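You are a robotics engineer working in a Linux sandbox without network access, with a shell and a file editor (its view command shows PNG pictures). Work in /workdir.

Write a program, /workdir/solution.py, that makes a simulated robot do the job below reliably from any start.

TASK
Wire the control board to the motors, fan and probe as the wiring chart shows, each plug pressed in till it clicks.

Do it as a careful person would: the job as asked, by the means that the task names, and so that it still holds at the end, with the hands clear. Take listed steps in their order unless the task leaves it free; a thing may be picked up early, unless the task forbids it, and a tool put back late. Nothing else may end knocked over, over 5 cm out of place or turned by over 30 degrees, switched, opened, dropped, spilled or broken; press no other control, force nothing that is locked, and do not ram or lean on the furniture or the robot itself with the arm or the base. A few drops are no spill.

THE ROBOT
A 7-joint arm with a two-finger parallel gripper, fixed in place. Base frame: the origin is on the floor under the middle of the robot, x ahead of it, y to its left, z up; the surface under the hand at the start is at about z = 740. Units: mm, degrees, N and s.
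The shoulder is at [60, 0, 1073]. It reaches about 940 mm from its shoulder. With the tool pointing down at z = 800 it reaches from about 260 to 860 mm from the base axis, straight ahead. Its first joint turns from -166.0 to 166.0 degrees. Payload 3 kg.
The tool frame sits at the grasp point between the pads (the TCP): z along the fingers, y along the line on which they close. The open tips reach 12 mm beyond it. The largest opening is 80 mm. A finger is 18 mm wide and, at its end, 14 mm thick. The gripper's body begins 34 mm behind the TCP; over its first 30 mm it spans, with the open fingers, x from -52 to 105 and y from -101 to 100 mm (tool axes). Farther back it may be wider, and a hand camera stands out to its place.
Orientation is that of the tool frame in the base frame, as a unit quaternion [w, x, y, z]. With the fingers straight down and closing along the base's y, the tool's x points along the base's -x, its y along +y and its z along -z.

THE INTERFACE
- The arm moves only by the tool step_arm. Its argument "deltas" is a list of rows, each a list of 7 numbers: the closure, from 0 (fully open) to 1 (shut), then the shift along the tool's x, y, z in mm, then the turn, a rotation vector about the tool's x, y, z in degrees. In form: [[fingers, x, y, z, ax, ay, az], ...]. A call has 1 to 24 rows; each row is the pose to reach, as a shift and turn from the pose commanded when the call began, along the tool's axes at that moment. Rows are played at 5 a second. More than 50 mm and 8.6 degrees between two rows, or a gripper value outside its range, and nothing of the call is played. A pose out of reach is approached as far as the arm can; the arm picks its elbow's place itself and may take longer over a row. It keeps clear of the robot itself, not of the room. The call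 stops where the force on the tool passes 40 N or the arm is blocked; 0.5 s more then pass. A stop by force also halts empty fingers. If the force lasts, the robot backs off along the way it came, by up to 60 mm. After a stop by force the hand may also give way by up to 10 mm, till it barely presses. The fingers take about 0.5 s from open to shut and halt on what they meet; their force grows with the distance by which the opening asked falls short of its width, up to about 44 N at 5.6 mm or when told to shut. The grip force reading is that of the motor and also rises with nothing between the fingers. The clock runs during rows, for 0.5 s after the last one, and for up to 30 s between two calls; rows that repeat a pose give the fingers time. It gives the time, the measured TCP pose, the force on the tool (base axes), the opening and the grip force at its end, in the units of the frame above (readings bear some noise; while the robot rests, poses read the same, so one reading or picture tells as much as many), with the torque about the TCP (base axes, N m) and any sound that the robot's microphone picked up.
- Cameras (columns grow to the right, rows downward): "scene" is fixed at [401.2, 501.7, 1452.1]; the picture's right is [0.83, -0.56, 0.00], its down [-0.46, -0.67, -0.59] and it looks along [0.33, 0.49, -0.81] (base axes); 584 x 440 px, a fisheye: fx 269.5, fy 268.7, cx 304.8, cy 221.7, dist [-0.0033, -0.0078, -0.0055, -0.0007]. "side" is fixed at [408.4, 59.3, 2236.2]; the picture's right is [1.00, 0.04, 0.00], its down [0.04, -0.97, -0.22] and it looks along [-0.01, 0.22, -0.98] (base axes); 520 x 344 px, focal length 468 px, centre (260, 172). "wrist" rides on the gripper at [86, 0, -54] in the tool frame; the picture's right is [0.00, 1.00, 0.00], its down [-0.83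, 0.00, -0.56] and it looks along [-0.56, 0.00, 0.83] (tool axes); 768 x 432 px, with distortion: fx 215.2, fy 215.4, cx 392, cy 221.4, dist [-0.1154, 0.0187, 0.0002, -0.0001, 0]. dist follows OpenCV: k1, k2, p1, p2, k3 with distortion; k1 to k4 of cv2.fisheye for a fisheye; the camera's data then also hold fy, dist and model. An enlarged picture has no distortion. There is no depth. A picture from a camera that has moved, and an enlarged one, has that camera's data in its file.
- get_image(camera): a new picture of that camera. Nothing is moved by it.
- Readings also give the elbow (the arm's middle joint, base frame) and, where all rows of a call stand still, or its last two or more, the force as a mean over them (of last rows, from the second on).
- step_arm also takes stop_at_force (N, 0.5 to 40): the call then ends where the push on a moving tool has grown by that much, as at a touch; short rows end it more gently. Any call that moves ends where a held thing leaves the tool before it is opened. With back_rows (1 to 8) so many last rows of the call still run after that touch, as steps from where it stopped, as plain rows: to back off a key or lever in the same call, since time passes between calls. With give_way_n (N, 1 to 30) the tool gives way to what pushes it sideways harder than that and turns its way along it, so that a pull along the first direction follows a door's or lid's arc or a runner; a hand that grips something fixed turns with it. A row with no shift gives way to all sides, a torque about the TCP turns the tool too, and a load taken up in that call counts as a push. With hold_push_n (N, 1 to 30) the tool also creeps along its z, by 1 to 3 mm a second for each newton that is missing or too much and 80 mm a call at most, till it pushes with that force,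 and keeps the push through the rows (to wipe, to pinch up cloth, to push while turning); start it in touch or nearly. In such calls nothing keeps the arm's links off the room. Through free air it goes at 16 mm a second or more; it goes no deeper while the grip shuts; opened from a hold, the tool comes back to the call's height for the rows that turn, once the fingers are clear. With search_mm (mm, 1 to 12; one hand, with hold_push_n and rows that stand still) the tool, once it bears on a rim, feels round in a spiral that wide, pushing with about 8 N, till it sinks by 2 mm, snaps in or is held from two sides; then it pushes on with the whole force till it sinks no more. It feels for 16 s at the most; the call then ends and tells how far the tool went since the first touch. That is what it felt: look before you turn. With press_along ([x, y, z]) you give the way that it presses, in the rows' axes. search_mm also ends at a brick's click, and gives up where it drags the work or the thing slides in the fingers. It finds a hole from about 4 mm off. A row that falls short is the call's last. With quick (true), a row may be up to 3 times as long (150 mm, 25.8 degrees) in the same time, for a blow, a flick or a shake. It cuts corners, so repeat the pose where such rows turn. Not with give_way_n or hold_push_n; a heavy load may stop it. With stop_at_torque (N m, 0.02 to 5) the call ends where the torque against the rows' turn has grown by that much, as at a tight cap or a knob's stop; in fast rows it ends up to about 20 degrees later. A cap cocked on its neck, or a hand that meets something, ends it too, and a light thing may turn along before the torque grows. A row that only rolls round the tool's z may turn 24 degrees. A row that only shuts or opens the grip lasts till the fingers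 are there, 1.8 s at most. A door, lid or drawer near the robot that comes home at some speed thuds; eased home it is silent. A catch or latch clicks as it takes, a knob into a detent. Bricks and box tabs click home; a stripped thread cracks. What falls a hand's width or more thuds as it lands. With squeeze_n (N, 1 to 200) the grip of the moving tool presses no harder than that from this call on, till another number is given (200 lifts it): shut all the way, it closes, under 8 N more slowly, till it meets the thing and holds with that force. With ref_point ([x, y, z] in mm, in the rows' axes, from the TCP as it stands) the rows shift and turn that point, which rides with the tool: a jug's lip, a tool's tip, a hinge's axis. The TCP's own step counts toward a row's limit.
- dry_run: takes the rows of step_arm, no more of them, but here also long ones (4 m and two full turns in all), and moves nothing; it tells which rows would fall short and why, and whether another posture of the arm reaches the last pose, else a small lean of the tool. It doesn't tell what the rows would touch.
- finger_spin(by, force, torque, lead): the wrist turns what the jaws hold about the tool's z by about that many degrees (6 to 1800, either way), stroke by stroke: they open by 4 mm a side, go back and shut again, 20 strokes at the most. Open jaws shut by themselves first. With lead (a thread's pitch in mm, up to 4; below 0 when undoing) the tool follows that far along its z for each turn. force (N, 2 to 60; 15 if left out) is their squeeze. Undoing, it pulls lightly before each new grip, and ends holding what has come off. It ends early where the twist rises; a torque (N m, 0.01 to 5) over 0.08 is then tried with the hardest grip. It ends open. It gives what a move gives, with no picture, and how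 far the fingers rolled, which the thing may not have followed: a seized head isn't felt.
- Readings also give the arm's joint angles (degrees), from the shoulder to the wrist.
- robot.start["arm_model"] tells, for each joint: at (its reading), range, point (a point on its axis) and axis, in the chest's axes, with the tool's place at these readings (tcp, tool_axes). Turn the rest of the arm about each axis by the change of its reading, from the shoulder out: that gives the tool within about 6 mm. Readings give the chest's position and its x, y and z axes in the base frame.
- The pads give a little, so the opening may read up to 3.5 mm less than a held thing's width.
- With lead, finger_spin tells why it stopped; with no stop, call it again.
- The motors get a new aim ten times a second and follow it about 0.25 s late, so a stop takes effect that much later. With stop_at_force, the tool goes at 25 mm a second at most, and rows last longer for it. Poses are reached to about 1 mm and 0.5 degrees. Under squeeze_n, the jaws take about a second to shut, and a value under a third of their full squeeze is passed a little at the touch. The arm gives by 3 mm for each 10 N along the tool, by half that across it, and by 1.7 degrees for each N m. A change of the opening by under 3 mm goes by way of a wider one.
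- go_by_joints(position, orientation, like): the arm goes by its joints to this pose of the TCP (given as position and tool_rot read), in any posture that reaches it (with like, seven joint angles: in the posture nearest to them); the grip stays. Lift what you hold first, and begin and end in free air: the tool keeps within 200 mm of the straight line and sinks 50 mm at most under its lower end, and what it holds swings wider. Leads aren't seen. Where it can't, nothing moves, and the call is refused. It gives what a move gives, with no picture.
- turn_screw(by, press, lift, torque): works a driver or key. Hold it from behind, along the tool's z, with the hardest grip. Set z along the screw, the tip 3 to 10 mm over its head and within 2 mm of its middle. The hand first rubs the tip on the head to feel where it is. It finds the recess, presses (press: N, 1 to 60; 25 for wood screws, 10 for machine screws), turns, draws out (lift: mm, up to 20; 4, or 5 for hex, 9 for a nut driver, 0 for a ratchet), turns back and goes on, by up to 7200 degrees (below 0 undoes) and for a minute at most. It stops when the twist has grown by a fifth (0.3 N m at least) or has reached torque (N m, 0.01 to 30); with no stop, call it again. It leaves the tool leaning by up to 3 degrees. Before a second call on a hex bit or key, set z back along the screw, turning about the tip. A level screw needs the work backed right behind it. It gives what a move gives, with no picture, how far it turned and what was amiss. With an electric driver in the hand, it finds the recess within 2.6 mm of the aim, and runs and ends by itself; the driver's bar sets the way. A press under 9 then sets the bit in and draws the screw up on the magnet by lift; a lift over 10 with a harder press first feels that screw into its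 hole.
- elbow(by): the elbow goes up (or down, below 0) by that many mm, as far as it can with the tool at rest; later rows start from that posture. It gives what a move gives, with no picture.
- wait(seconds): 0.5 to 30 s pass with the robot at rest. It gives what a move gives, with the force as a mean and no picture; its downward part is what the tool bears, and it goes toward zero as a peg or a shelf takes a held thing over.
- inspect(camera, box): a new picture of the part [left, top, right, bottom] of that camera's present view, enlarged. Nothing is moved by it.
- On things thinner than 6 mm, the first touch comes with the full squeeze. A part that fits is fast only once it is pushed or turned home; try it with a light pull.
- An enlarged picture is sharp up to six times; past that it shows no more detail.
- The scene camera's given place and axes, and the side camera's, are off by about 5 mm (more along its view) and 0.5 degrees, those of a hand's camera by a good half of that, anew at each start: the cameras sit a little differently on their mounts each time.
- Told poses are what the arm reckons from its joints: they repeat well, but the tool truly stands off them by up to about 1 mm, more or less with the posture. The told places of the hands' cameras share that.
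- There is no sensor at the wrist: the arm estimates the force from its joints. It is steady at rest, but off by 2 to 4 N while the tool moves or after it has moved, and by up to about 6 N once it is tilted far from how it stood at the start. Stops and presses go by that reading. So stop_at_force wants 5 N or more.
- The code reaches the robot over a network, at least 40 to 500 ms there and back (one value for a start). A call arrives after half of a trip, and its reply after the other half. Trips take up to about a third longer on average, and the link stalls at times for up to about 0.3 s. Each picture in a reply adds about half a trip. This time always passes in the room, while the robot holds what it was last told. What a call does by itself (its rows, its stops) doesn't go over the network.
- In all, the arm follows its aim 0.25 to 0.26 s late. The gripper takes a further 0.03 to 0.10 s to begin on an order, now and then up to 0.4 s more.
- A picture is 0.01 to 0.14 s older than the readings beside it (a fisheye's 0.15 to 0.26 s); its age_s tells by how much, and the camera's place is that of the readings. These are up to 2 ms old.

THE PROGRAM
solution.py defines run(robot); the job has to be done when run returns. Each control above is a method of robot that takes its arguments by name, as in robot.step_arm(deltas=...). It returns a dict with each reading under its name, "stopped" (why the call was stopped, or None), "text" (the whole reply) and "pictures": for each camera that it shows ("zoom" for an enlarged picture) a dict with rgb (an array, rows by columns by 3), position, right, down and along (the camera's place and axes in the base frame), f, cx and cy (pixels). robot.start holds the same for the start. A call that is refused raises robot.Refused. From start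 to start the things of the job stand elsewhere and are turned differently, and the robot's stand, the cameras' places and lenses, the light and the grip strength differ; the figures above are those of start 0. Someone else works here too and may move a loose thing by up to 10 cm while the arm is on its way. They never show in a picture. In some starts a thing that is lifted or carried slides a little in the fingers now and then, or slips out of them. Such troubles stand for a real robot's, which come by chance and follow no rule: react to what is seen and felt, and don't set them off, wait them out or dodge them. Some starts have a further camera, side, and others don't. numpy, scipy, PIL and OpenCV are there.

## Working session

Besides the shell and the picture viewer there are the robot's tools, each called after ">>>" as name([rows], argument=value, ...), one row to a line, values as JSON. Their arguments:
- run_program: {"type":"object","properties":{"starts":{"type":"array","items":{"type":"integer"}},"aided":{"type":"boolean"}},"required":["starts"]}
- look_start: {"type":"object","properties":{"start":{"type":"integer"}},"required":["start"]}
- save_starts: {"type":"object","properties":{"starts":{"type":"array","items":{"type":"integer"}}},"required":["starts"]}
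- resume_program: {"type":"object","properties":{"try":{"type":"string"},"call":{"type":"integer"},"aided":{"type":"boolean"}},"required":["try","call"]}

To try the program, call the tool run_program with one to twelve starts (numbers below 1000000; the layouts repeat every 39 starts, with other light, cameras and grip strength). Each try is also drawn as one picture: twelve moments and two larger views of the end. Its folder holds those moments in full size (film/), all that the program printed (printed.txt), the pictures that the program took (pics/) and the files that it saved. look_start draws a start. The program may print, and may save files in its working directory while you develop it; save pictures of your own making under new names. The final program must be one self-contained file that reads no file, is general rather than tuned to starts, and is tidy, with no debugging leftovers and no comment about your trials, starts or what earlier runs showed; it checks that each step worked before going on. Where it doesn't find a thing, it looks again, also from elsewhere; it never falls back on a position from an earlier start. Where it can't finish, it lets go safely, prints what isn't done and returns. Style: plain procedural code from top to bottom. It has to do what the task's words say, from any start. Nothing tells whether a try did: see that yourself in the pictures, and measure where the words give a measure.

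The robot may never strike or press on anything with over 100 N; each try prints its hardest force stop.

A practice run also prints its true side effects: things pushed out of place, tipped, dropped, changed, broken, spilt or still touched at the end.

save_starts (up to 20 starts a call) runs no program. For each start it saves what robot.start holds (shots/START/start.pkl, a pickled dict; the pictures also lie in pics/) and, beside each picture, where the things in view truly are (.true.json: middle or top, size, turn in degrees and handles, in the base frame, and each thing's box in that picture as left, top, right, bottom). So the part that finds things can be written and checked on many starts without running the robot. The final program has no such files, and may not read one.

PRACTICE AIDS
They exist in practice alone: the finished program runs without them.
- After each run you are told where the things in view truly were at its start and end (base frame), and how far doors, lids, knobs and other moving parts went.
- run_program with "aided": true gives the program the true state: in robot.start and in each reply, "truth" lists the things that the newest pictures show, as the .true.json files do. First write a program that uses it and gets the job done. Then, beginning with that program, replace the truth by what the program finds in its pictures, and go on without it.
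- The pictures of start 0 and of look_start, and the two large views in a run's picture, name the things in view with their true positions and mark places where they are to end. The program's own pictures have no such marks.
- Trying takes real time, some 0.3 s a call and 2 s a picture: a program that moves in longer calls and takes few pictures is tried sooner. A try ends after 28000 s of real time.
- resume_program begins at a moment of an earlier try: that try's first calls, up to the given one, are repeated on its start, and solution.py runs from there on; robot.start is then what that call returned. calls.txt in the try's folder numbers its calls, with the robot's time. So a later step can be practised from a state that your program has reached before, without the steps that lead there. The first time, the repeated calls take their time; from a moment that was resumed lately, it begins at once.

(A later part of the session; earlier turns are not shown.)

View /workdir/v/a.png

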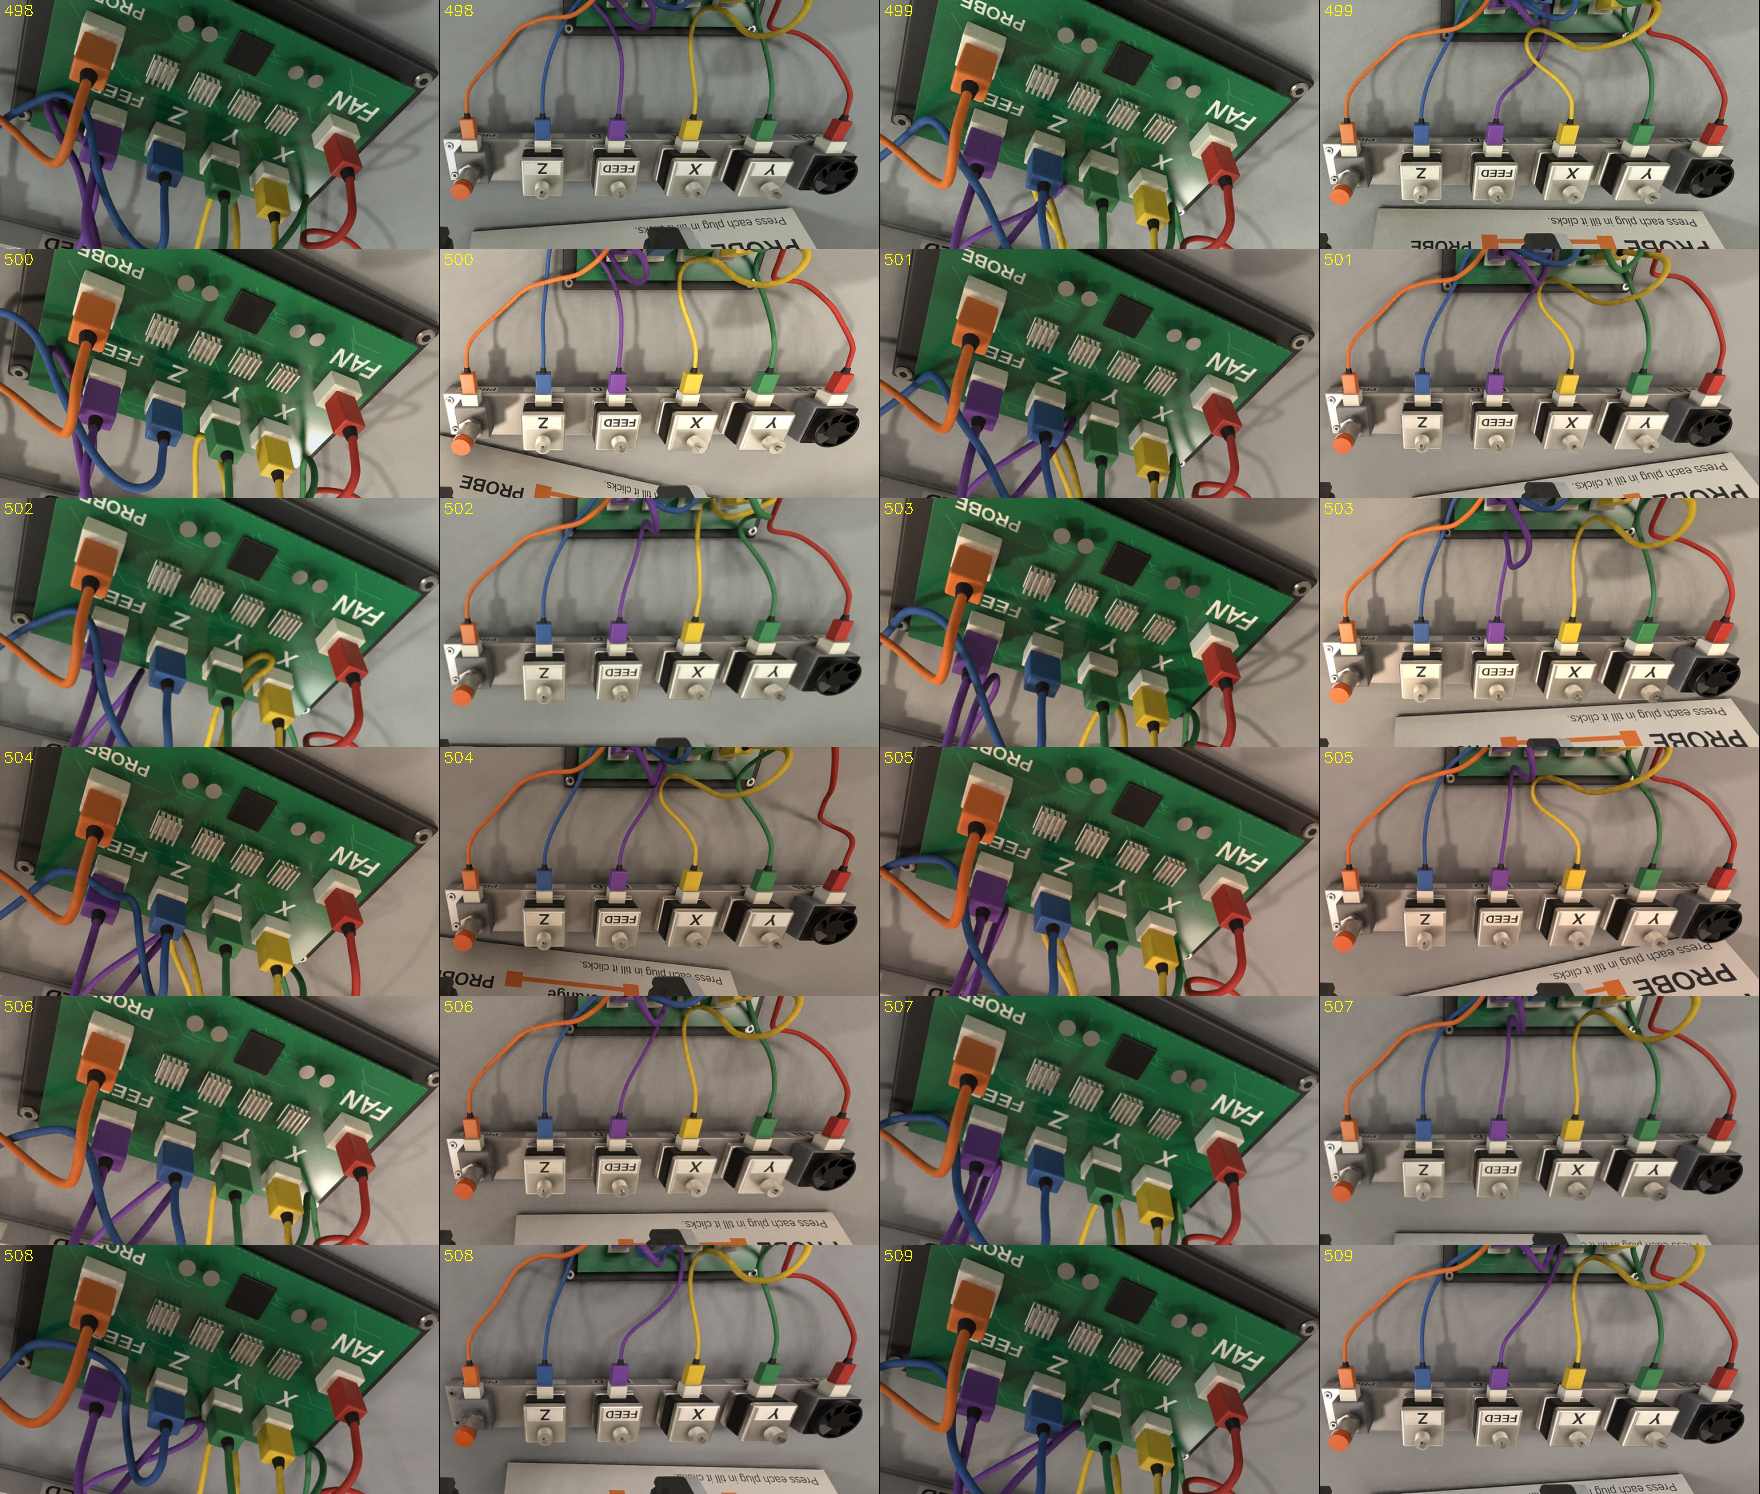

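```bash
cd /workdir && sed -n 420,830p solution.py
```

```text
        if misfit < 70:
            middle = np.array([x, y, TABLE_Z + BOARD_MOUTH_Z])
            guesses.append((misfit, (middle + toward(angle + 90) * 27, turned(UP * angle))))
    return guesses


def match_sockets(pictures, part, guess, reach, swivel):
    """Search around the guess for the part's pattern of dark mouths in pale rims: (score, frame)."""
    cells = grid(np.arange(-reach[0] - 185, reach[0] + 186), np.arange(-reach[1] - 70, reach[1] + 71), [0])[:, :, 0]
    facing = mouths_of(part)[0][0][1]
    scores = {width: 0 for width in (11, 13, 15)}
    for picture in pictures:
        red, camera = blurred(picture["rgb"][..., 0], 1.0), camera_of(picture)

        def shade(x, y):
            return sample(red, project(picture, out_of(guess, cells + facing @ [x, y, 0]), camera))

        long_sides = np.min([shade(x, y) for x in (-3, 3) for y in (-6, 6)], 0)
        for width in scores:
            rim = np.min([long_sides, shade(-width / 2 - 0.4, 0), shade(width / 2 + 0.4, 0)], 0)
            hole = np.max([shade(x * (width / 2 - 3), y) for x in (-1, 1) for y in (-1.5, 1.5)], 0)
            scores[width] += np.clip((rim - hole) / (rim + hole + 20), 0, 0.4) / len(pictures)
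    best = 0.0, guess
    shifts = grid(np.arange(-reach[0], reach[0] + 1), np.arange(-reach[1], reach[1] + 1), [0]).reshape(-1, 3)
    for angle in np.arange(-swivel, swivel + 0.1, 0.4):
        axes = turned(UP * angle)
        total = sum(sample(scores[width], (shifts + axes @ mouth[0] - cells[0, 0])[:, 1::-1])
                    for mouth, width in mouths_of(part)) / 6
        if total.max() > best[0]:
            best = float(total.max()), chained(guess, (shifts[total.argmax()], axes))
    return best


def mouth_edges(picture, part, frame, reach):
    """Where the mouths' edges show: model points, their pixels, and weights across the edge (mm per pixel).
    A bright rim makes a mouth look smaller, so a first pass takes its size."""
    light = blurred(picture["rgb"][..., 0], 0.8) ** 2
    camera = camera_of(picture)
    outward = np.repeat([[1, 0, 0], [-1, 0, 0], [0, 1, 0], [0, -1, 0]], 6, 0)
    along = outward[:, [1, 0, 2]]
    found = [np.zeros((0, 7))]
    for mouth, width in mouths_of(part):
        half = np.array([width / 2 - 1.4, 3.6, 0])
        for steps in np.outer([reach + 0.8, reach], np.linspace(-1, 1, 41)):
            points = out_of(mouth, (outward + along * np.tile(np.linspace(-0.75, 0.75, 6), 4)[:, None]) * half)
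            pixels = project(picture, out_of(frame, points[:, None] + (outward @ mouth[1].T)[:, None] * steps[:, None]), camera)
            profile = sample(light, pixels)
            peak = np.gradient(ndimage.gaussian_filter1d(profile, 2, axis=1), axis=1).argmax(1)
            half[:2] += np.clip(np.median(steps[peak].reshape(2, 2, 6).mean(1), 1), -1, 0.6)
        clear = (profile[:, -1] > 1.6 * profile[:, 0] + 100) & (peak > 1) & (peak < 39)
        tangent = project(picture, out_of(frame, points + along @ mouth[1].T * 0.1), camera) - pixels[:, 20]
        across = unit(tangent[:, ::-1] * [1, -1]) * length(out_of(frame, mouth[0]) - camera[0]) / picture["f"]
        if clear.sum() >= 14 and in_view(picture, pixels).all():
            found.append(np.c_[points, pixels[np.arange(24), peak], across][clear])
    return np.vstack(found)


def edge_misfit(picture, camera, frame, edges):
    return ((project(picture, out_of(frame, edges[:, :3]), camera) - edges[:, 3:5]) * edges[:, 5:]).sum(1)


def nudged(frame, move):
    return chained(frame, (move[:3], turned(UP * move[3])))


def view_of(picture, part):
    """A view is (part, picture, edges of the mouths); the edges are sought ever more closely."""
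    frame = match_sockets([picture], part, state[part], (24, 24), 2)[1]
    for reach in (3.0, 2.0, 1.0, 0.5):
        edges = mouth_edges(picture, part, frame, reach)
        fit = least_squares(lambda x: np.r_[edge_misfit(picture, camera_of(picture), nudged(frame, x), edges), x * 0.02],
                            np.zeros(4), loss="soft_l1", f_scale=0.15)
        frame = nudged(frame, fit.x)
    return part, picture, edges


def adjust(views):
    """Fit the parts' frames and the camera's seat on the hand to the views. False where too few are clear."""
    parts = sorted({view[0] for view in views})
    views = [view for view in views if len(view[2]) >= 40]
    if any(sum(view[0] == part for view in views) < 2 for part in parts):
        return False

    def frames(x):
        return {part: nudged(state[part], move) for part, move in zip(parts, x[6:].reshape(-1, 4))}

    def misfit(x):
        return np.concatenate([edge_misfit(picture, camera_of(picture, x), frames(x)[part], edges)
                               for part, picture, edges in views] + [x[:3] * 0.02, x[3:6] * 0.3, x[6:] * 0.005])

    fit = least_squares(misfit, np.r_[state["mount_error"], np.zeros(4 * len(parts))], loss="soft_l1", f_scale=0.3)
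    state.update(frames(fit.x), mount_error=fit.x[:6])
    return True


def ahead():
    """The bearing from the board to the rail."""
    return bearing(state["board"][1][:, 1])


def confirm_board(robot, guess):
    """Look closely for the board near the guess; that also tells roughly how far the camera sits off along its view."""
    go_look(robot, out_of(guess, [0, -20, 0]), bearing(guess[1][:, 1]), -8, 230)
    picture, matches = photo(robot, out_of(guess, grid([-110, 110], [-85, 45], [0]))), []
    for depth in range(-16, 17, 4):
        state["mount_error"][2] = depth
        matches.append((*match_sockets([picture], "board", guess, (40, 40), 16), depth))
    score, state["board"], state["mount_error"][2] = max(matches, key=lambda match: match[0])
    if score < 0.18:
        raise Trouble("a green patch is not the board")
    state["views"] = [view_of(picture, "board")]


def find_board(robot):
    pictures = list(robot.start["pictures"].values())
    azimuth = bearing(robot.start["position"])
    for sweep in (0, -40, 40, -80, 80, 0):
        guesses = sorted((guess for picture in pictures for guess in board_guesses(picture)), key=lambda g: g[0])
        if any(attempt(confirm_board, robot, guess) for _, guess in guesses[:3]):
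            return
        attempt(go_look, robot, toward(azimuth + sweep) * 520 + UP * TABLE_Z, azimuth + sweep, -15, 380)
        pictures = [photo(robot), robot.get_image(camera="scene")["pictures"]["scene"]]
    raise Trouble("the control board was not found")


def survey(robot):
    """Find the board and the rail, and calibrate the hand camera on their sockets."""
    find_board(robot)
    views = state["views"]
    for looks in (((-70, -40), (0, 15), (90, -40), (160, -15)), ((-30, 12), (30, -25), (95, 10))):
        for swivel, pitch in looks:
            go_look(robot, out_of(state["board"], [0, -20, 0]), ahead() + swivel, pitch, 190)
            views.append(view_of(photo(robot, out_of(state["board"], grid([-78, 78], [-58, 18], [0]))), "board"))
        if adjust(views):
            break
    else:
        raise Trouble("the board's sockets were not made out")
    guess = shifted(state["board"], toward(ahead()) * 125 + UP * (RAIL_MOUTH_Z - BOARD_MOUTH_Z))
    for pitch, distance in ((20, 220), (12, 190), (27, 250)):
        pictures = []
        for side in (100, -100):
            go_look(robot, out_of(guess, [side, 0, 0]), ahead(), pitch, distance)
            pictures.append(photo(robot, out_of(guess, grid([side - 160, side + 160], [-40, 40], [0]))))
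        score, state["rail"] = match_sockets(pictures, "rail", guess, (120, 60), 12)
        if score > 0.06 and adjust(views + [view_of(picture, "rail") for picture in pictures]):
            break
    else:
        raise Trouble("the rail's sockets were not made out")
    state["table"] = (state["board"][0][2] - BOARD_MOUTH_Z + state["rail"][0][2] - RAIL_MOUTH_Z) / 2


def begin(robot):
    start = robot.start
    state.clear()
    state.update(reply=start, arm=start["arm_model"], chest=np.array(start["chest position"], float),
                 mount_error=np.zeros(6), midline=0.0, closure=0.0, heard="", held=None, finished=False,
                 hold=(np.zeros(3), np.eye(3)), plugged=set(), standing=set(), felt=set(), clicks={}, cleared=[],
                 misses={name: [] for name in NAMES}, parkings={name: [] for name in NAMES},
                 sideways=dict.fromkeys(NAMES, 0), attempts=dict.fromkeys(NAMES, 0))
    state["lens"] = start["pictures"].get("wrist") or robot.get_image(camera="wrist")["pictures"]["wrist"]
    state["mount"] = chained(inverse(tool_pose()), camera_of(state["lens"]))


# ---------------------------------------------------------------- seeing the leads
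# A plug's frame sits amid its body: x toward the nose, y across its width, z out of its broad face.

def disc(size):
    return cv2.getStructuringElement(cv2.MORPH_ELLIPSE, (size, size))


def depth_in(mask):
    return cv2.distanceTransform(mask.astype(np.uint8), cv2.DIST_L2, cv2.DIST_MASK_PRECISE)


def white_of(rgb):
    """The colour cast of a picture that is mostly grey."""
    grey = np.median(rgb[::4, ::4], (0, 1))
    return grey / grey.mean()


def balanced(rgb):
    """The picture without its colour cast and grain. Where red is clipped, no other colour can be the stronger."""
    colours = rgb / state["white"]
    return blurred(np.where(rgb[..., :1] > 242, np.minimum(colours, colours[..., :1]), colours), 0.8)


def tints(rgb, blur=5):
    """For each pixel, the number of the lead whose colour it has, or -1. Outlines lie where the colour has halved."""
    hue, saturation, value = cv2.cvtColor(balanced(rgb), cv2.COLOR_RGB2HSV).transpose(2, 0, 1)
    overexposed_orange = (cv2.dilate(rgb[..., 0].copy(), disc(5)) > 250) & (hue > 25) & (hue < 57 - 27 * saturation)
    hue = np.where(overexposed_orange, 25, hue)
    off, colourful = np.abs(wrapped(hue[..., None] - state["hues"])), saturation * value
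    glossy = (colourful > 22) & (np.abs(hue - 40) > 30)
    mask = ((saturation > 0.23) | glossy) & (colourful > 6) & (off.min(-1) < 22)
    mask &= (depth_in(mask) > blur // 2) & (colourful > 20) | (colourful > 0.5 * cv2.dilate(colourful, disc(blur)))
    return np.where(mask, off.argmin(-1), -1)


def at_height(lens, points, z):
    """Where the rays from the lens through the points reach that height."""
    return lens + (points - lens) * ((z - lens[2]) / (points[..., 2] - lens[2]))[..., None]


def overview(robot, variant):
    """A map of the leads around the board: coloured points 1 mm apart, their lead and how far within it they lie."""
    board = state["board"]
    level = state["table"] + 5 - board[0][2]
    x, pitch = ((0, -24), (140, 4), (-140, 4))[variant]
    go_look(robot, out_of(board, [x, 20, level]), ahead(), pitch, 420)
    pictures = [photo(robot, out_of(board, grid([-20 * side, 540 * side], [-190, 190], [level]))) for side in (-1, 1)]
    cells = out_of(board, grid(np.arange(-575, 576), np.arange(-186, 230), [level])[:, :, 0])
    second = in_view(pictures[1], project(pictures[1], cells), 3)
    colours = np.where(second[..., None], unwarp(pictures[1], cells), unwarp(pictures[0], cells))
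    state["white"] = white_of(colours[200:-200, 50:280])
    lens, tint = camera_of(pictures[0])[0], tints(colours)
    x, y, _ = into(board, at_height(lens, cells, state["table"] + 18)).transpose(2, 0, 1)
    on_board = (np.abs(x) < 82) & (y > -84) & (y < 26)
    tint[on_board & (tint == np.median(tint[on_board]))] = -1
    depth = sum(depth_in(tint == number) for number in range(len(NAMES)))
    tint[cv2.dilate((depth > 12).astype(np.uint8), disc(29)) > 0] = -1
    thick = cv2.dilate((depth > 4).astype(np.uint8), disc(11)) > 0
    tops = cells + UP * np.where(thick, 5, -1)[..., None]
    maps = {"points": cells, "tops": tops, "tint": tint, "depth": depth, "thick": thick}
    return {"lens": lens, **{key: values[tint >= 0] for key, values in maps.items()}}


def rough_plugs(table, name):
    """Frames of the thick ends of a lead in the map, off the board and the rail."""
    mine = table["tint"] == NAMES.index(name)
    points, depth = table["points"][mine], table["depth"][mine]
    x, y, _ = into(state["board"], points).T
    left = np.where((np.abs(x) < 92) & (y > -94) & (y < 36) | (np.abs(x) < 245) & (y > 108), 0, depth)
    plugs = []
    while len(plugs) < 4 and left.max(initial=0) > 4:
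        middle = points[(length(points - points[left.argmax()]) < 16) & (depth > 3.2)].mean(0)
        distance = length(points - middle)
        ways = unit(middle - points[(distance > 17) & (distance < 38)])
        if len(ways) > 15:
            likeness = ways @ ways[(ways @ ways.T > 0.985).sum(1).argmax()]
            if (likeness > 0.9).sum() > 2 * (likeness < -0.9).sum():
                plugs.append((middle, turned(UP * bearing(ways[likeness > 0.9].mean(0)))))
        left[distance < 25] = 0
    return plugs


def lead_points(tables, name):
    """Points along a lead in space, from maps seen from different places, and which of them lie on a plug."""
    top, *others = tables
    heights = np.arange(2, 130, 1.5)
    mine = (top["tint"] == NAMES.index(name)) & (top["depth"] > 1.3)
    spots = at_height(top["lens"], top["points"][mine][:, None], state["table"] + heights)
    miss = np.tile(heights * 0.003, (len(spots), 1))
    for table in others:
        seen = cKDTree(table["points"][(table["tint"] == NAMES.index(name)) & (table["depth"] > 1.3)])
        miss += np.minimum(seen.query(at_height(table["lens"], spots, state["table"] + 5))[0], 4)
    miss = ndimage.gaussian_filter1d(miss, 1.5, axis=1)
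    found = miss.min(1) < 3
    return spots[np.arange(len(spots)), miss.argmin(1)][found], top["thick"][mine][found]


def plug_sight(picture, name, near):
    """The plug nearest to a point in a picture: a map of the distance from its outline (mm) and the ray to it."""
    camera = camera_of(picture)
    scale = length(near - camera[0]) / picture["f"]
    mask = (tints(picture["rgb"], 7) == NAMES.index(name)).astype(np.uint8)
    cores = depth_in(cv2.morphologyEx(mask, cv2.MORPH_CLOSE, disc(5))) * scale > 3.4
    count, labels, _, middles = cv2.connectedComponentsWithStats(cores.astype(np.uint8))
    if count < 2:
        raise Trouble("no plug shows where it was expected")
    nearest = 1 + length(middles[1:] - project(picture, near)).argmin()
    colourful = np.ptp(balanced(picture["rgb"]), axis=2)
    mask &= colourful > 0.22 * np.median(colourful[labels == nearest])
    mask = cv2.medianBlur(cv2.morphologyEx(mask, cv2.MORPH_CLOSE, disc(5)), 5) > 0
    outline = blurred(np.where(mask, 0.5 - depth_in(mask), depth_in(~mask) - 0.5), 1.5) * scale
    return {"picture": picture, "camera": camera, "ray": ray_through(picture, middles[nearest]), "outline": outline}


def plug_edges(width):
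    """Points on the body's edges and around the nose's root, the two faces that meet at each, and their rounding."""
    x, y, z = np.eye(3)
    body, root = np.array([10, width / 2, 5]) - ROUNDING, np.array([10, width / 2 - 1.5, 3.5])
    edges = []
    for a, share in grid([-1, 1], np.linspace(-0.85, 0.85, 6)).reshape(-1, 2):
        edges += [((along * share + first * a + second * b) * body, (first * a, second * b), ROUNDING)
                  for along, first, second in ((x, y, z), (y, z, x), (z, x, y)) for b in (-1, 1)]
        edges += [((x + along * share + side * a) * root, (side * a, -x), 0.15) for along, side in ((y, z), (z, y))]
    return [np.array(column) for column in zip(*edges)]


def hidden_by(low, high, points, rays):
    """Which rays, from the points toward the lens, pass through the box."""
    ends = (np.array([low, high])[:, None, None] - points) / (rays + 1e-9)
    return ends.max(0).min(-1) > np.maximum(ends.min(0).max(-1), 0)


def fit_plug(sights, width, frames, stiffness=1e-3):
    """Fit each frame to the plug's outlines, held back by a stiffness per shift and turn: the best (misfit, frame)."""
    points, faces, rounding = plug_edges(width)
    places, axes = np.array([frame[0] for frame in frames]), np.array([frame[1] for frame in frames])
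    moved = np.zeros((len(frames), 6))

    def gaps(points):
        world = places[:, None] + points @ axes.transpose(0, 2, 1)
        pixels = [project(sight["picture"], world, sight["camera"]) for sight in sights]
        return np.hstack([np.where(in_view(sight["picture"], seen), sample(sight["outline"], seen) + rounding, 1.0)
                          for sight, seen in zip(sights, pixels)])

    def on_outline(sight):
        rays = np.einsum("nij,ni->nj", axes, sight["camera"][0] - places)[:, None] - points
        first, second = np.einsum("pfj,npj->fnp", faces, rays) > 0
        hidden = hidden_by([10, 1.5 - width / 2, -3.5], [17, width / 2 - 1.5, 3.5], points, rays)
        hidden |= hidden_by([-16, -3, -3], [-10, 3, 3], points, rays)
        return np.where(rounding == ROUNDING, (first != second) & ~hidden, first & ~second)

    for tolerance in np.geomspace(3, 0.3, 16):
        gap, used = gaps(points), np.hstack([on_outline(sight) for sight in sights])
        varied = [points + way * 0.1 for way in np.eye(3)] + [points @ turned(way * 0.1).T for way in np.eye(3)]
        slope = np.stack([(gaps(other) - gap) / 0.1 for other in varied], 1)
        weighted = slope * (used / (1 + (gap / tolerance) ** 2) ** 2)[:, None]
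        system = weighted @ slope.transpose(0, 2, 1) + np.diag(stiffness + np.repeat([0.02, 0.002], 3))
        step = -np.linalg.solve(system, weighted @ gap[..., None] + (moved * stiffness)[..., None])[..., 0]
        step /= np.maximum(1, np.abs(step / np.repeat([3, 12], 3)).max(1, keepdims=True))
        moved += step
        places, axes = places + np.einsum("nij,nj->ni", axes, step[:, :3]), axes @ turned(step[:, 3:])
    misfit = (np.minimum(np.abs(gaps(points)), 1) * used).sum(1) / used.sum(1)
    ends = grid([13.5, -13], [-1.5, 0, 1.5], [0]).reshape(-1, 3) @ axes.transpose(0, 2, 1) + places[:, None]
    paleness = sum(sample(sight["picture"]["rgb"].min(2), project(sight["picture"], ends)) for sight in sights)
    misfit += paleness[:, :3].sum(1) < paleness[:, 3:].sum(1)
    best = misfit.argmin()
    return float(misfit[best]), (places[best], axes[best])


def plug_pose(sights, width):
    """The plug's frame from one or more sights: (misfit, frame). It lies flat unless the outlines say otherwise."""
    lens, ray = sights[-1]["camera"][0], sights[-1]["ray"]
    middle = lens + ray * (state["table"] + 5 - lens[2]) / ray[2]
    if len(sights) > 1:
        across = [np.eye(3) - np.outer(sight["ray"], sight["ray"]) for sight in sights]
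        middle = np.linalg.solve(sum(across), sum(a @ sight["camera"][0] for a, sight in zip(across, sights)))
    level = np.array([0, 0, 0 if len(sights) > 1 else 1e4, 1e4, 1e4, 0])
    misfit, frame = fit_plug(sights, width, [(middle, turned(UP * yaw)) for yaw in range(0, 360, 20)], level)
    if len(sights) > 1:
        turns = grid(range(0, 360, 36), [-35, 0, 35], [-45, 0, 45, 90]).reshape(-1, 3)
        guesses = [(middle, axes) for axes in Rotation.from_euler("ZYX", turns, degrees=True).as_matrix()]
        free = fit_plug(sights, width, [frame] + guesses * (misfit > 0.15), 1e-4)
        if free[0] < 0.8 * misfit - 0.03:
            misfit, frame = free
    return misfit, (frame[0], frame[1] * ([1, 1, 1] if frame[1][2, 2] > 0 else [1, -1, -1]))


# ---------------------------------------------------------------- reading the chart and the labels

def first_words(patch):
    """The dark writing on a pale patch, up to each gap that may end a word: its shape, and its width over its height."""
    grey = blurred(patch.mean(2), 0.7)
    ink = np.percentile(grey, 80) - grey
    marks = ndimage.label(ink > 0.45 * ink[8:-8, 8:-8].max())[0]
    rim, third = np.r_[0, marks[[0, -1]].ravel(), marks[:, [0, -1]].ravel()], len(marks) // 3
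    dark = np.isin(marks, np.setdiff1d(marks[third:-third, 12:-12], rim)) & (np.bincount(marks.ravel())[marks] > 25)
    if not dark.any():
        raise Trouble("a label is blank")
    rows, columns = np.flatnonzero(dark.any(1)), np.flatnonzero(dark.any(0))
    words = []
    for last in columns[np.r_[np.diff(columns) > 0.4 * len(rows), True]]:
        word = ink[rows[0]:rows[-1] + 1, columns[0]:last + 1]
        shape = blurred(cv2.resize(word, (48, 20), interpolation=cv2.INTER_AREA), 1.3).ravel()
        words.append((unit(shape - shape.mean()), word.shape[1] / word.shape[0]))
    return words


def read_names(patches, names):
    """Which of the names each patch begins with; each name stands on one of them."""
    models = [first_words(cv2.putText(np.full((90, 330, 3), 255, np.uint8), name, (10, 70), cv2.FONT_HERSHEY_SIMPLEX, 2.3,
                                      (0, 0, 0), 9))[-1] for name in names]
    likeness = np.array([[max(shape @ model - abs(np.log(aspect / usual)) for shape, aspect in words) for model, usual in models]
                         for words in map(first_words, patches)])
    rows, columns = linear_sum_assignment(likeness, maximize=True)
    if likeness[rows, columns].min() < 0.1 or (likeness.argmax(1) != columns).sum() > 1:
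        raise Trouble("the labels could not be read")
    return [names[k] for k in columns]


def chart_bars(picture):
    """The six coloured bars that stand for the leads, from the top: the pixels of their two ends, and their hues."""
    hue, saturation, value = cv2.cvtColor(balanced(picture["rgb"]), cv2.COLOR_RGB2HSV).transpose(2, 0, 1)
    colourful = saturation * value
    mask = (saturation > 0.25) & (colourful > 15) & (colourful > 0.45 * cv2.dilate(colourful, disc(5)))
    _, labels, sizes, _ = cv2.connectedComponentsWithStats(mask.astype(np.uint8))
    right, down = (state["rail"][1].T @ camera_of(picture)[1])[[0, 2], :2] * [[1], [-1]]
    bars = []
    for label in np.flatnonzero(sizes[1:, cv2.CC_STAT_AREA] > 100) + 1:
        pixels = np.argwhere(labels == label)[:, ::-1]
        way = np.linalg.eigh(np.cov(pixels.T))[1][:, ::-1]
        along, across = ((pixels - pixels.mean(0)) @ (way * np.sign(right @ way[:, 0]))).T
        share = (along - along.min()) / np.ptp(along)
        if 6 < np.ptp(along) / (np.ptp(across) + 1) < 16:
            tint = np.angle(np.sum((colourful * np.exp(1j * np.radians(hue)))[labels == label]), deg=True)
            bars.append((np.array([pixels[share < 0.11].mean(0), pixels[share > 0.89].mean(0)]), tint))
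    for ends, _ in bars:
        span = ends[1] - ends[0]
        stack = [bar for bar in bars if length(bar[0] - ends).max() < length(span)
                 and np.abs((bar[0] - ends) @ span).max() < 0.25 * span @ span]
        if len(stack) == len(NAMES):
            return [np.array(column) for column in zip(*sorted(stack, key=lambda bar: bar[0].mean(0) @ down))]
    raise Trouble("the wiring chart was not found")


def sheet_pixels(ends, places):
    """Pixels of places on the chart, counted in rows from the first bar and in bar lengths from the bars' left ends."""
    sheet = cv2.findHomography(grid(range(len(NAMES)), [0, 1]).reshape(-1, 2), ends.reshape(-1, 2))[0]
    return cv2.perspectiveTransform(places, sheet).astype(np.float32)
```

```bash
cd /workdir && sed -n 830,1230p solution.py
```

```text
    return cv2.perspectiveTransform(places, sheet).astype(np.float32)


def chart_frame(picture):
    """The chart's frame: amid its lower edge, with y up the sheet."""
    lens, corners = camera_of(picture)[0], sheet_pixels(chart_bars(picture)[0], grid([6.24], [-0.97, 1.99]))[0]
    left, right = at_height(lens, lens + [ray_through(picture, corner) for corner in corners], state["table"] + 3)
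    return (left + right) / 2, turned(UP * bearing(right - left)) @ turned([60, 0, 0])


def read_chart(picture):
    """The chart's rows as (device on the rail, hue of the lead, socket on the board)."""
    ends, hues = chart_bars(picture)
    columns = []
    for left, right in ((-0.92, -0.08), (1.08, 1.78)):
        cells = [grid(row + np.linspace(-0.68, 0.36, 49), np.arange(left, right, 0.005)) for row in range(len(NAMES))]
        patches = [cv2.remap(picture["rgb"], sheet_pixels(ends, cell), None, cv2.INTER_CUBIC) for cell in cells]
        columns.append(read_names(patches, NAMES))
    leads = linear_sum_assignment(wrapped(hues[:, None] - LEAD_HUES) ** 2)[1]
    return list(zip(columns[0], LEAD_HUES[leads], columns[1]))


def read_rail(picture):
    """Each device's place along the rail: the fan and the probe by their sockets' size, the motors by their labels."""
    places = {}
    for width in set(PLUG_WIDTH.values()):
        names, spots = [name for name in NAMES if PLUG_WIDTH[name] == width], [x for x, size in RAIL_SOCKETS if size == width]
        if len(names) > 1:
            label = grid(np.arange(-20, 20, 0.3), np.arange(33, 11.5, -0.3), [24.5])[:, :, 0].swapaxes(0, 1)
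            names = read_names([unwarp(picture, out_of(state["rail"], label + [x, 0, 0])) for x in spots], names)
        places.update(zip(names, spots))
    return places


def read_wiring(robot, x, pitch, distance):
    """Learn each lead's colour and its place on the rail; a lead goes by the name of its socket on the board."""
    go_look(robot, out_of(state["rail"], [x, 190, 110]), ahead(), pitch, distance)
    picture = photo(robot, out_of(state["rail"], grid([x - 330, x + 330], [170], [0, 200])))
    state["white"] = white_of(picture["rgb"])
    state["chart"] = chart_frame(picture)
    rows = read_chart(photo(robot, out_of(state["chart"], grid([-225, 225], [0, 250], [0]))))
    places = read_rail(photo(robot, out_of(state["rail"], grid([-140, 140], [0, 45], [25]))))
    state["hues"] = np.array([hue for name in NAMES for _, hue, socket in rows if socket == name])
    state["rail places"] = {socket: places[device] for device, _, socket in rows}


# ---------------------------------------------------------------- planning a grasp

def fixtures():
    """Points on the board with its plugs, on the rail with its devices, and on the chart."""
    board = [grid(np.linspace(-83, 83, 25), np.linspace(-85, 27, 17), [-9]),
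             grid(np.linspace(-68, 68, 18), np.linspace(-68, 8, 10), [2])]
    board += [grid([-7, 0, 7], [-5, 5], [12, 22]) + [*BOARD_SOCKETS[name], 0]
              for name, part in state["plugged"] if part == "board"]
    rail = [grid(np.linspace(-215, 215, 70), [8, 20, 35, 50, 60], [-16, 4, 24]), grid(np.linspace(-190, 190, 62), [0], [-6, 7]),
            grid(np.linspace(-190, 190, 62), [24, 34, 44], [37, 50])]
    chart = [grid(np.linspace(-222, 222, 38), np.arange(0, 320, 12), [10])]
    return np.vstack([out_of(state[part], points.reshape(-1, 3))
                      for part, grids in (("board", board), ("rail", rail), ("chart", chart)) for points in grids])


def box_gap(boxes, points):
    """The least distance from the points to boxes given as (low corner, high corner)."""
    boxes = np.array(boxes, float)[:, :, None]
    return length(np.maximum(boxes[:, 0] - points, points - boxes[:, 1]).clip(0)).min(initial=99)


def hand_room(pose, obstacles):
    """How far the hand, fingers aside, keeps from the table and the obstacles."""
    corners = np.array([grid(*np.transpose(box)) for box in HAND_BOXES])
    return min(box_gap(HAND_BOXES, into(pose, obstacles)), out_of(pose, corners)[..., 2].min() - state["table"])


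def finger_room(pose, obstacles, width, opening):
    """How far the fingers keep from the obstacles while they close from the opening on a thing of that width."""
    points = into(pose, obstacles)
    points[:, 1] = np.abs(points[:, 1])
    return box_gap([((-9, width / 2, -8), (9, opening / 2 + 14, 12)),
                    ((-11, width / 2, -34), (11, opening / 2 + 26, -8))], points)


def grasp_of(lean):
    """The tool in the plug's frame: leaning back over the cable, with the camera on the nose's side."""
    axes = tool_axes(180, -lean)
    return np.array([8.3 - (axes @ [9, 0, 12])[0], 0, -4.0 - (axes @ [-9, 0, 12])[2]]), axes


def lying(plug):
    """The plug's frame once it lies flat on the table."""
    return np.r_[plug[0][:2], state["table"] + 5], turned(UP * bearing(plug[1][:, 0]))


def grasp_pose(plug, lean):
    return chained(lying(plug), grasp_of(lean))


def seat_of(name, part):
    """The frame of a plug that sits in the socket."""
    if part == "board":
        return chained(state["board"], (np.array([*BOARD_SOCKETS[name], 10.0]), np.array([[0, 1, 0], [0, 0, -1], [-1, 0, 0]])))
    return chained(state["rail"], (np.array([state["rail places"][name], -10.0, 0]), turned(UP * 90)))


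def clutter_around(plug, name, table):
    """The map's points without the plug itself, the start of its cable, and their fringes of another hue."""
    x, y, _ = np.abs(into(plug, table["points"]) + [9, 0, 0]).T
    foreign = (table["tint"] != NAMES.index(name)) & (table["depth"] > 1.3)
    return table["tops"][(x > 31) | (y > PLUG_WIDTH[name] / 2 + 5) | foreign]


def misses_at(name, place):
    """The leans of the hand with which the lead was missed at this place."""
    return [lean for missed, lean in state["misses"][name] if length(missed - place) < 15]


def grasp_options(name, part, table):
    """The ways to grip a plug of the lead for that part (or for the table), as (cost, lean, opening, plug)."""
    width, options = PLUG_WIDTH[name], []
    for plug in rough_plugs(table, name):
        clutter, misses = clutter_around(plug, name, table), misses_at(name, plug[0])
        obstacles = np.vstack([fixtures(), clutter])
        for rank, lean in enumerate(LEANS[part]):
            pose = grasp_pose(plug, lean)
            goal = pose if part == "table" else chained(seat_of(name, part), grasp_of(lean))
            room = hand_room(pose, obstacles)
            plays = [play for play in (10, 7, 4, 0) if finger_room(pose, obstacles, width, width + play) > 0.5]
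            if room > 1 and plays and len(misses) < 2:
                awkward = max(strain(pose), strain(shifted(pose, UP * 70))) + strain(goal)
                cramped = 10 / room + 10 / (hand_room(goal, clutter) + 1) + (10 - plays[0]) ** 2 / 8
                if awkward < 25:
                    cost = rank + 2 * awkward + cramped + 20 * len(misses) + 5 * (lean in misses)
                    options.append((cost, lean, width + max(plays[0], 3), plug))
    return options


def side_of(name):
    return np.sign(state["rail places"][name])


def parked(name, angle):
    """Where the free plug comes to rest when its lead is laid out from the rail at this angle."""
    place = seat_of(name, "rail")[0] + toward(ahead() + 180 + side_of(name) * 0.88 * angle) * min(258, 298 - 1.1 * angle)
    return lying((place, turned(UP * (ahead() + 180 + side_of(name) * 1.35 * angle))))


def parking(name, table):
    """The angle at which to lay the lead out from the rail so that its free plug can be gripped: (score, angle).
    Angles at which it has been laid down in vain count for less."""
    others = table["points"][table["tint"] != NAMES.index(name)]
    angles, scores = np.arange(10, 74, 3), []
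    for angle in angles:
        plug = parked(name, angle)
        free = box_gap([((-25, 0, -20), (15, 0, 20))], into(plug, others)) - 24
        strays = [chained(plug, ([0, aside, 0], turned(UP * turn))) for aside, turn in ((-22, 0), (22, 0), (0, -15), (0, 15))]
        blocked = sum(hand_room(grasp_pose(stray, LEANS["board"][1]), fixtures()) < 2 for stray in strays)
        tried = sum(abs(angle - earlier) < 10 for earlier in state["parkings"][name])
        scores.append(min(free, 30, into(state["board"], plug[0])[1] + 130) - 10 * blocked - 20 * tried - abs(angle - 45) / 10)
    scores = ndimage.uniform_filter1d(scores, 3)
    return scores.max(), angles[scores.argmax()]


# ---------------------------------------------------------------- handling a plug

def holding(plug):
    """The tool pose that puts the held plug at this frame."""
    return chained(plug, inverse(state["hold"]))


def edgewise():
    """Whether the plug is held by its broad faces."""
    return abs(state["hold"][1][1, 1]) < 0.5


def heading_of(pose):
    return bearing(pose[1][:, 1]) - 90


def front_row_taken():
    return any(part == "board" and BOARD_SOCKETS[name][1] for name, part in state["plugged"])


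def board_route(name, start):
    """Tool poses from the grip to just before the board's socket. They keep the cable slack, and come in low
    from the robot's side so that the fingers push other cables away from the mouth."""
    seated = holding(seat_of(name, "board"))
    offset = [side_of(name) * 25, -15, 32] if BOARD_SOCKETS[name][1] else [0, -14, 75] if front_row_taken() else [0, -42, 32]
    entry = shifted(seated, state["board"][1] @ offset)
    raised = shifted(start, UP * 60 + unit((seat_of(name, "rail")[0] - start[0]) * [1, 1, 0]) * 35)
    squared = between(raised, entry, 0.4)[0] + UP * 18, tool_axes(heading_of(seated), -30)
    return [raised, between(raised, squared, 0.5)] + [between(squared, entry, share) for share in np.linspace(0, 1, 4)]


def seen_near(picture, name, expected, stiffness, tolerance):
    """The frame of a plug that should lie about as expected; None where it is not seen clearly."""
    try:
        misfit, plug = fit_plug([plug_sight(picture, name, expected[0])], PLUG_WIDTH[name], [expected], np.array(stiffness))
    except Trouble:
        return None
    return None if misfit > tolerance or apart(expected, plug, 12, 40) else plug


def seen_hold(robot, name):
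    """The held plug's frame in the tool's, as the camera sees it, or None. One view does not tell its distance."""
    if edgewise():
        return None
    expected = chained(tool_pose(), state["hold"])
    picture = photo(robot, around(out_of(expected, [2, 0, 0]), 19))
    plug = seen_near(picture, name, expected, [1e-4, 1e-2, 1e-4, 1e3, 1e-3, 0.1], 0.35)
    if not plug:
        return None
    lens = camera_of(picture)[0]
    place = lens + unit(plug[0] - lens) * length(expected[0] - lens)
    state["midline"] = into(tool_pose(), place)[1]
    return chained(inverse(tool_pose()), (place, plug[1]))


def reach_down(robot, pose, opening):
    """Bring the open fingers down to the pose, gently at the end."""
    state["closure"] = 1 - opening / 80
    if glide(robot, [shifted(pose, UP * 16)], 20):
        glide(robot, [pose], 4, stop_at_force=9)
    if apart(pose, tool_pose(), 3, 3):
        raise Trouble("something is in the fingers' way")


def grips(robot, width):
    """Shut the fingers. True where they hold something of that width."""
    set_fingers(robot, 0)
    return abs(held_width() - width) < 0.55


def flatten(robot, plug, pose, opening):
    """Pinch the upper part of a tilted plug lightly, and press it flat on the table."""
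    set_fingers(robot, opening)
    reach_down(robot, shifted(pose, UP * max(plug[0][2] - state["table"] - 2, 4)), opening)
    set_fingers(robot, 0, 5)
    if held_width() < 5:
        set_fingers(robot, opening)
    glide(robot, [pose], 1)


def take_hold(name, reach):
    """From now on the grip is watched. The reach is the length of lead between the fingers and its far end."""
    pitch = -min(np.degrees(np.arcsin(tool_pose()[1][2, 0])), 40)
    state["held"] = {"name": name, "width": held_width(), "reach": reach, "pitch": pitch}


def confirm_hold(robot, name, shift, turn):
    """Check by sight that the gripped plug sits between the fingers as meant, to within that shift and turn."""
    state["seen hold"] = seen_hold(robot, name) or state["hold"]
    slid = into(state["hold"], state["seen hold"][0])[0]
    if apart(state["hold"], state["seen hold"], [shift, 5, 7], turn):
        raise Trouble("the plug sits badly between the fingers")
    if abs(slid) > 2:
        state["hold"] = chained(state["hold"], ([slid, 0, 0], np.eye(3)))
    take_hold(name, LEAD_REACH)


def way_on(name, part, table, grasp, lean):
    """The tool poses that follow a grasp, where the lead's other end is plugged in and the wrist must not unwind."""
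    if part == "board":
        return [*board_route(name, grasp), holding(seat_of(name, part))]
    return parking_course(name, table, grasp, LEAD_REACH, -lean) if part == "table" else []


def look_at_plug(robot, name, part, table, lean, rough):
    """The plug's frame, from two close views."""
    plug, sights = rough, []
    for height, aside, back in ((110, 85, lean - 15), (55, 0, 0)):
        pose = grasp_pose(plug, lean)
        later = [pose, *way_on(name, part, table, pose, lean)]
        above = shifted(pose, UP * (height + max(plug[0][2] - rough[0][2], 0)) - rough[1][:, 0] * back)
        inward = pose[1][:, 1] * aside * np.sign(pose[1][:, 1] @ (state["board"][0] * 0.8 - pose[0]))
        follow(robot, [shifted(above, inward if strain(shifted(above, inward)) < 10 else -inward)], later)
        sights.append(plug_sight(photo(robot, around(plug[0], 42)), name, plug[0]))
        misfit, plug = plug_pose(sights, PLUG_WIDTH[name])
        if len(sights) == 1 and misfit > 0.25:
            plug = between(plug, rough, 0.5)[0], rough[1]
        if length((plug[0] - rough[0])[:2]) > 20 or plug[1][:, 0] @ rough[1][:, 0] < 0.5:
            raise Trouble("the plug does not lie as the map showed")
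    if misfit > 0.5:
        raise Trouble("the plug was not made out")
    return plug


def pick(robot, name, part, table, options):
    """Grip a plug in the best of the ways: across its width, or edgewise if it lies on its side."""
    _, lean, opening, rough = min(options, key=lambda option: option[0])
    state["misses"][name].append((rough[0], lean))
    state["hold"], width = inverse(grasp_of(lean)), PLUG_WIDTH[name]
    plug = look_at_plug(robot, name, part, table, lean, rough)
    middle, axes = lying(plug)
    pose = shifted(grasp_pose(plug, lean), axes[:, 0] * (-5 if abs(plug[1][2, 1]) > 0.6 else 0))
    tilted, roll = apart(lying(plug), plug, 3.5, 8), 0
    if not tilted:
        reach_down(robot, pose, opening)
    if tilted or not grips(robot, width):
        flatten(robot, plug, pose, opening)
        if not grips(robot, width):
            if abs(held_width() - PLUG_THICKNESS) > 0.85:
                raise Trouble("the plug is not squarely between the fingers")
            middle[2], roll = state["table"] + width / 2, 90 * np.sign(BOARD_SOCKETS[name][0])
    if roll and part == "rail":
        state["sideways"][name] += 1
        raise Trouble("the plug lies on its side")
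    state["hold"] = into(tool_pose(), middle) * [1, 0, 1], state["hold"][1] @ turned([roll, 0, 0])
    confirm_hold(robot, name, 5, 30 if part == "table" else 15)
    state["misses"][name] = []


def outstretched(place, heading, pitch):
    """A tool pose with the fingers swung away from the robot where that helps it reach: far out and high up."""
    swing = np.clip((length(place[:2]) + place[2] - TABLE_Z - 750) / 8, 0, 20)
    return place, turned(toward(bearing(place) - 90) * swing) @ tool_axes(heading, pitch)


def hoist(height):
    """The tool pose, above the table's middle, that lets the held lead hang free."""
    x, y, _ = into(state["board"], tool_pose()[0])
    place = out_of(state["board"], [np.clip(x, -270, 270), np.clip(y, -30, 20), height - BOARD_MOUTH_Z])
    return outstretched(place, heading_of(tool_pose()), -10)


def laying_course(name, angle, height):
    """Tool poses that set the hanging end of the lead down and lay the cable from there to above the rail's socket."""
    seat = seat_of(name, "rail")
    landing = seat[0] - toward(ahead() + side_of(name) * angle) * 245
    swivel = min(side_of(name) * angle, wrapped(bearing(landing - state["chest"]) - ahead()))
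    first, last = landing + toward(ahead() + swivel) * 45, out_of(seat, [-14, 0, 0])
    course = [holding((np.r_[(first + (last - first) * share)[:2], state["table"] + high],
                       turned(UP * (ahead() + swivel * (1 - share)))))
              for share, high in ((0, height), (0, 272), (0.24, 240), (0.56, 195), (1, 106))]
    return [(pose[0], tool_axes(heading_of(pose), -20)) for pose in course[:-1]] + course[-1:]


def carry_to_rail(robot, name, table):
    """Lift the whole lead, lay it out toward a free place, and bring the held plug before its socket."""
    seat, angle = seat_of(name, "rail"), parking(name, table)[1]
    glide_freely(robot, [shifted(tool_pose(), UP * 70)], 20)
    height = 400 if into(state["board"], tool_pose()[0])[0] * side_of(name) < 100 else 320
    before = holding(shifted(seat, -seat[1][:, 0] * 12))
    course = [hoist(height), *laying_course(name, angle, height)]
    if (name, "board") in state["plugged"]:
        course = [(seat_of(name, "board")[0] + UP * 140, course[-1][1]), course[-1]]
    follow(robot, course, [before])
    glide_freely(robot, [before], 15)


def neighbours(name, part):
    """The frames of the plugs that stand close beside the socket."""
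    return {end[0]: seat_of(*end) for end in state["plugged"] if length(seat_of(*end)[0] - seat_of(name, part)[0]) < 35}


def line_up(robot, name):
    """Allow in the hold for how far the plugs beside the socket are seen to stand aside."""
    seats = neighbours(name, "board")
    if seats and not edgewise():
        picture = photo(robot, [around(seat[0], 22) for seat in seats.values()])
        seen = {other: seen_near(picture, other, seat, [1e-4, 1e-4, 1, 1e3, 1e3, 1], 0.6) for other, seat in seats.items()}
        asides = [into(seats[other], plug[0])[1] for other, plug in seen.items() if plug]
        if asides:
            aside = np.mean(asides) + state["midline"]
            state["hold"] = chained(state["hold"], ([0, np.clip(aside, -0.4, 0.4) - aside, 0], np.eye(3)))


def come_over_socket(robot, name):
    """Slide the fingers in from the robot's side, between the plugs on the board, to just above the socket."""
    glide_freely(robot, [shifted(holding(seat_of(name, "board")), UP * 13 - toward(ahead()) * 14)], 10)
    line_up(robot, name)
    above = shifted(holding(seat_of(name, "board")), UP * 12)
    glide_freely(robot, [shifted(above, -toward(ahead()) * 13), above], 7)


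def carry_to_board(robot, name):
    """Bring the held plug above its socket on the board."""
    route, seated = board_route(name, tool_pose()), holding(seat_of(name, "board"))
    state["parkings"][name] = []
    glide_freely(robot, [shifted(tool_pose(), UP * 25), route[0]], 20)
    follow(robot, route[1:], [seated])
    glide_freely(robot, [at_level(route[-1], seated[0][2] + 13)], 10)
    come_over_socket(robot, name)


def ease_down(robot, pose, height):
    """Lower the fingers by the height to a pose beside plugs; where they land on one, try again a little aside.
    True once they are there."""
    for aside in (0, 0.8, -0.8, 1.6, -1.6):
        goal = shifted(pose, pose[1][:, 1] * aside)
        glide(robot, [at_level(tool_pose(), goal[0][2] + height), shifted(goal, UP * height)], 6)
        glide(robot, [goal], 2, stop_at_force=12)
        if tool_pose()[0][2] < goal[0][2] + 2.5:
            return True
    return False


def draw_out(robot, name, part, gap):
    """Grip a plug that stands in its socket, short of home by about the gap, and draw it out."""
    plug, width = chained(seat_of(name, part), ([-gap, 0, 0], np.eye(3))), PLUG_WIDTH[name]
    lean = min(LEANS[part], key=lambda lean: strain(chained(plug, grasp_of(lean))) + lean / 10)
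    state["misses"][name].append((plug[0], lean))
    state["hold"] = inverse(grasp_of(lean))
```

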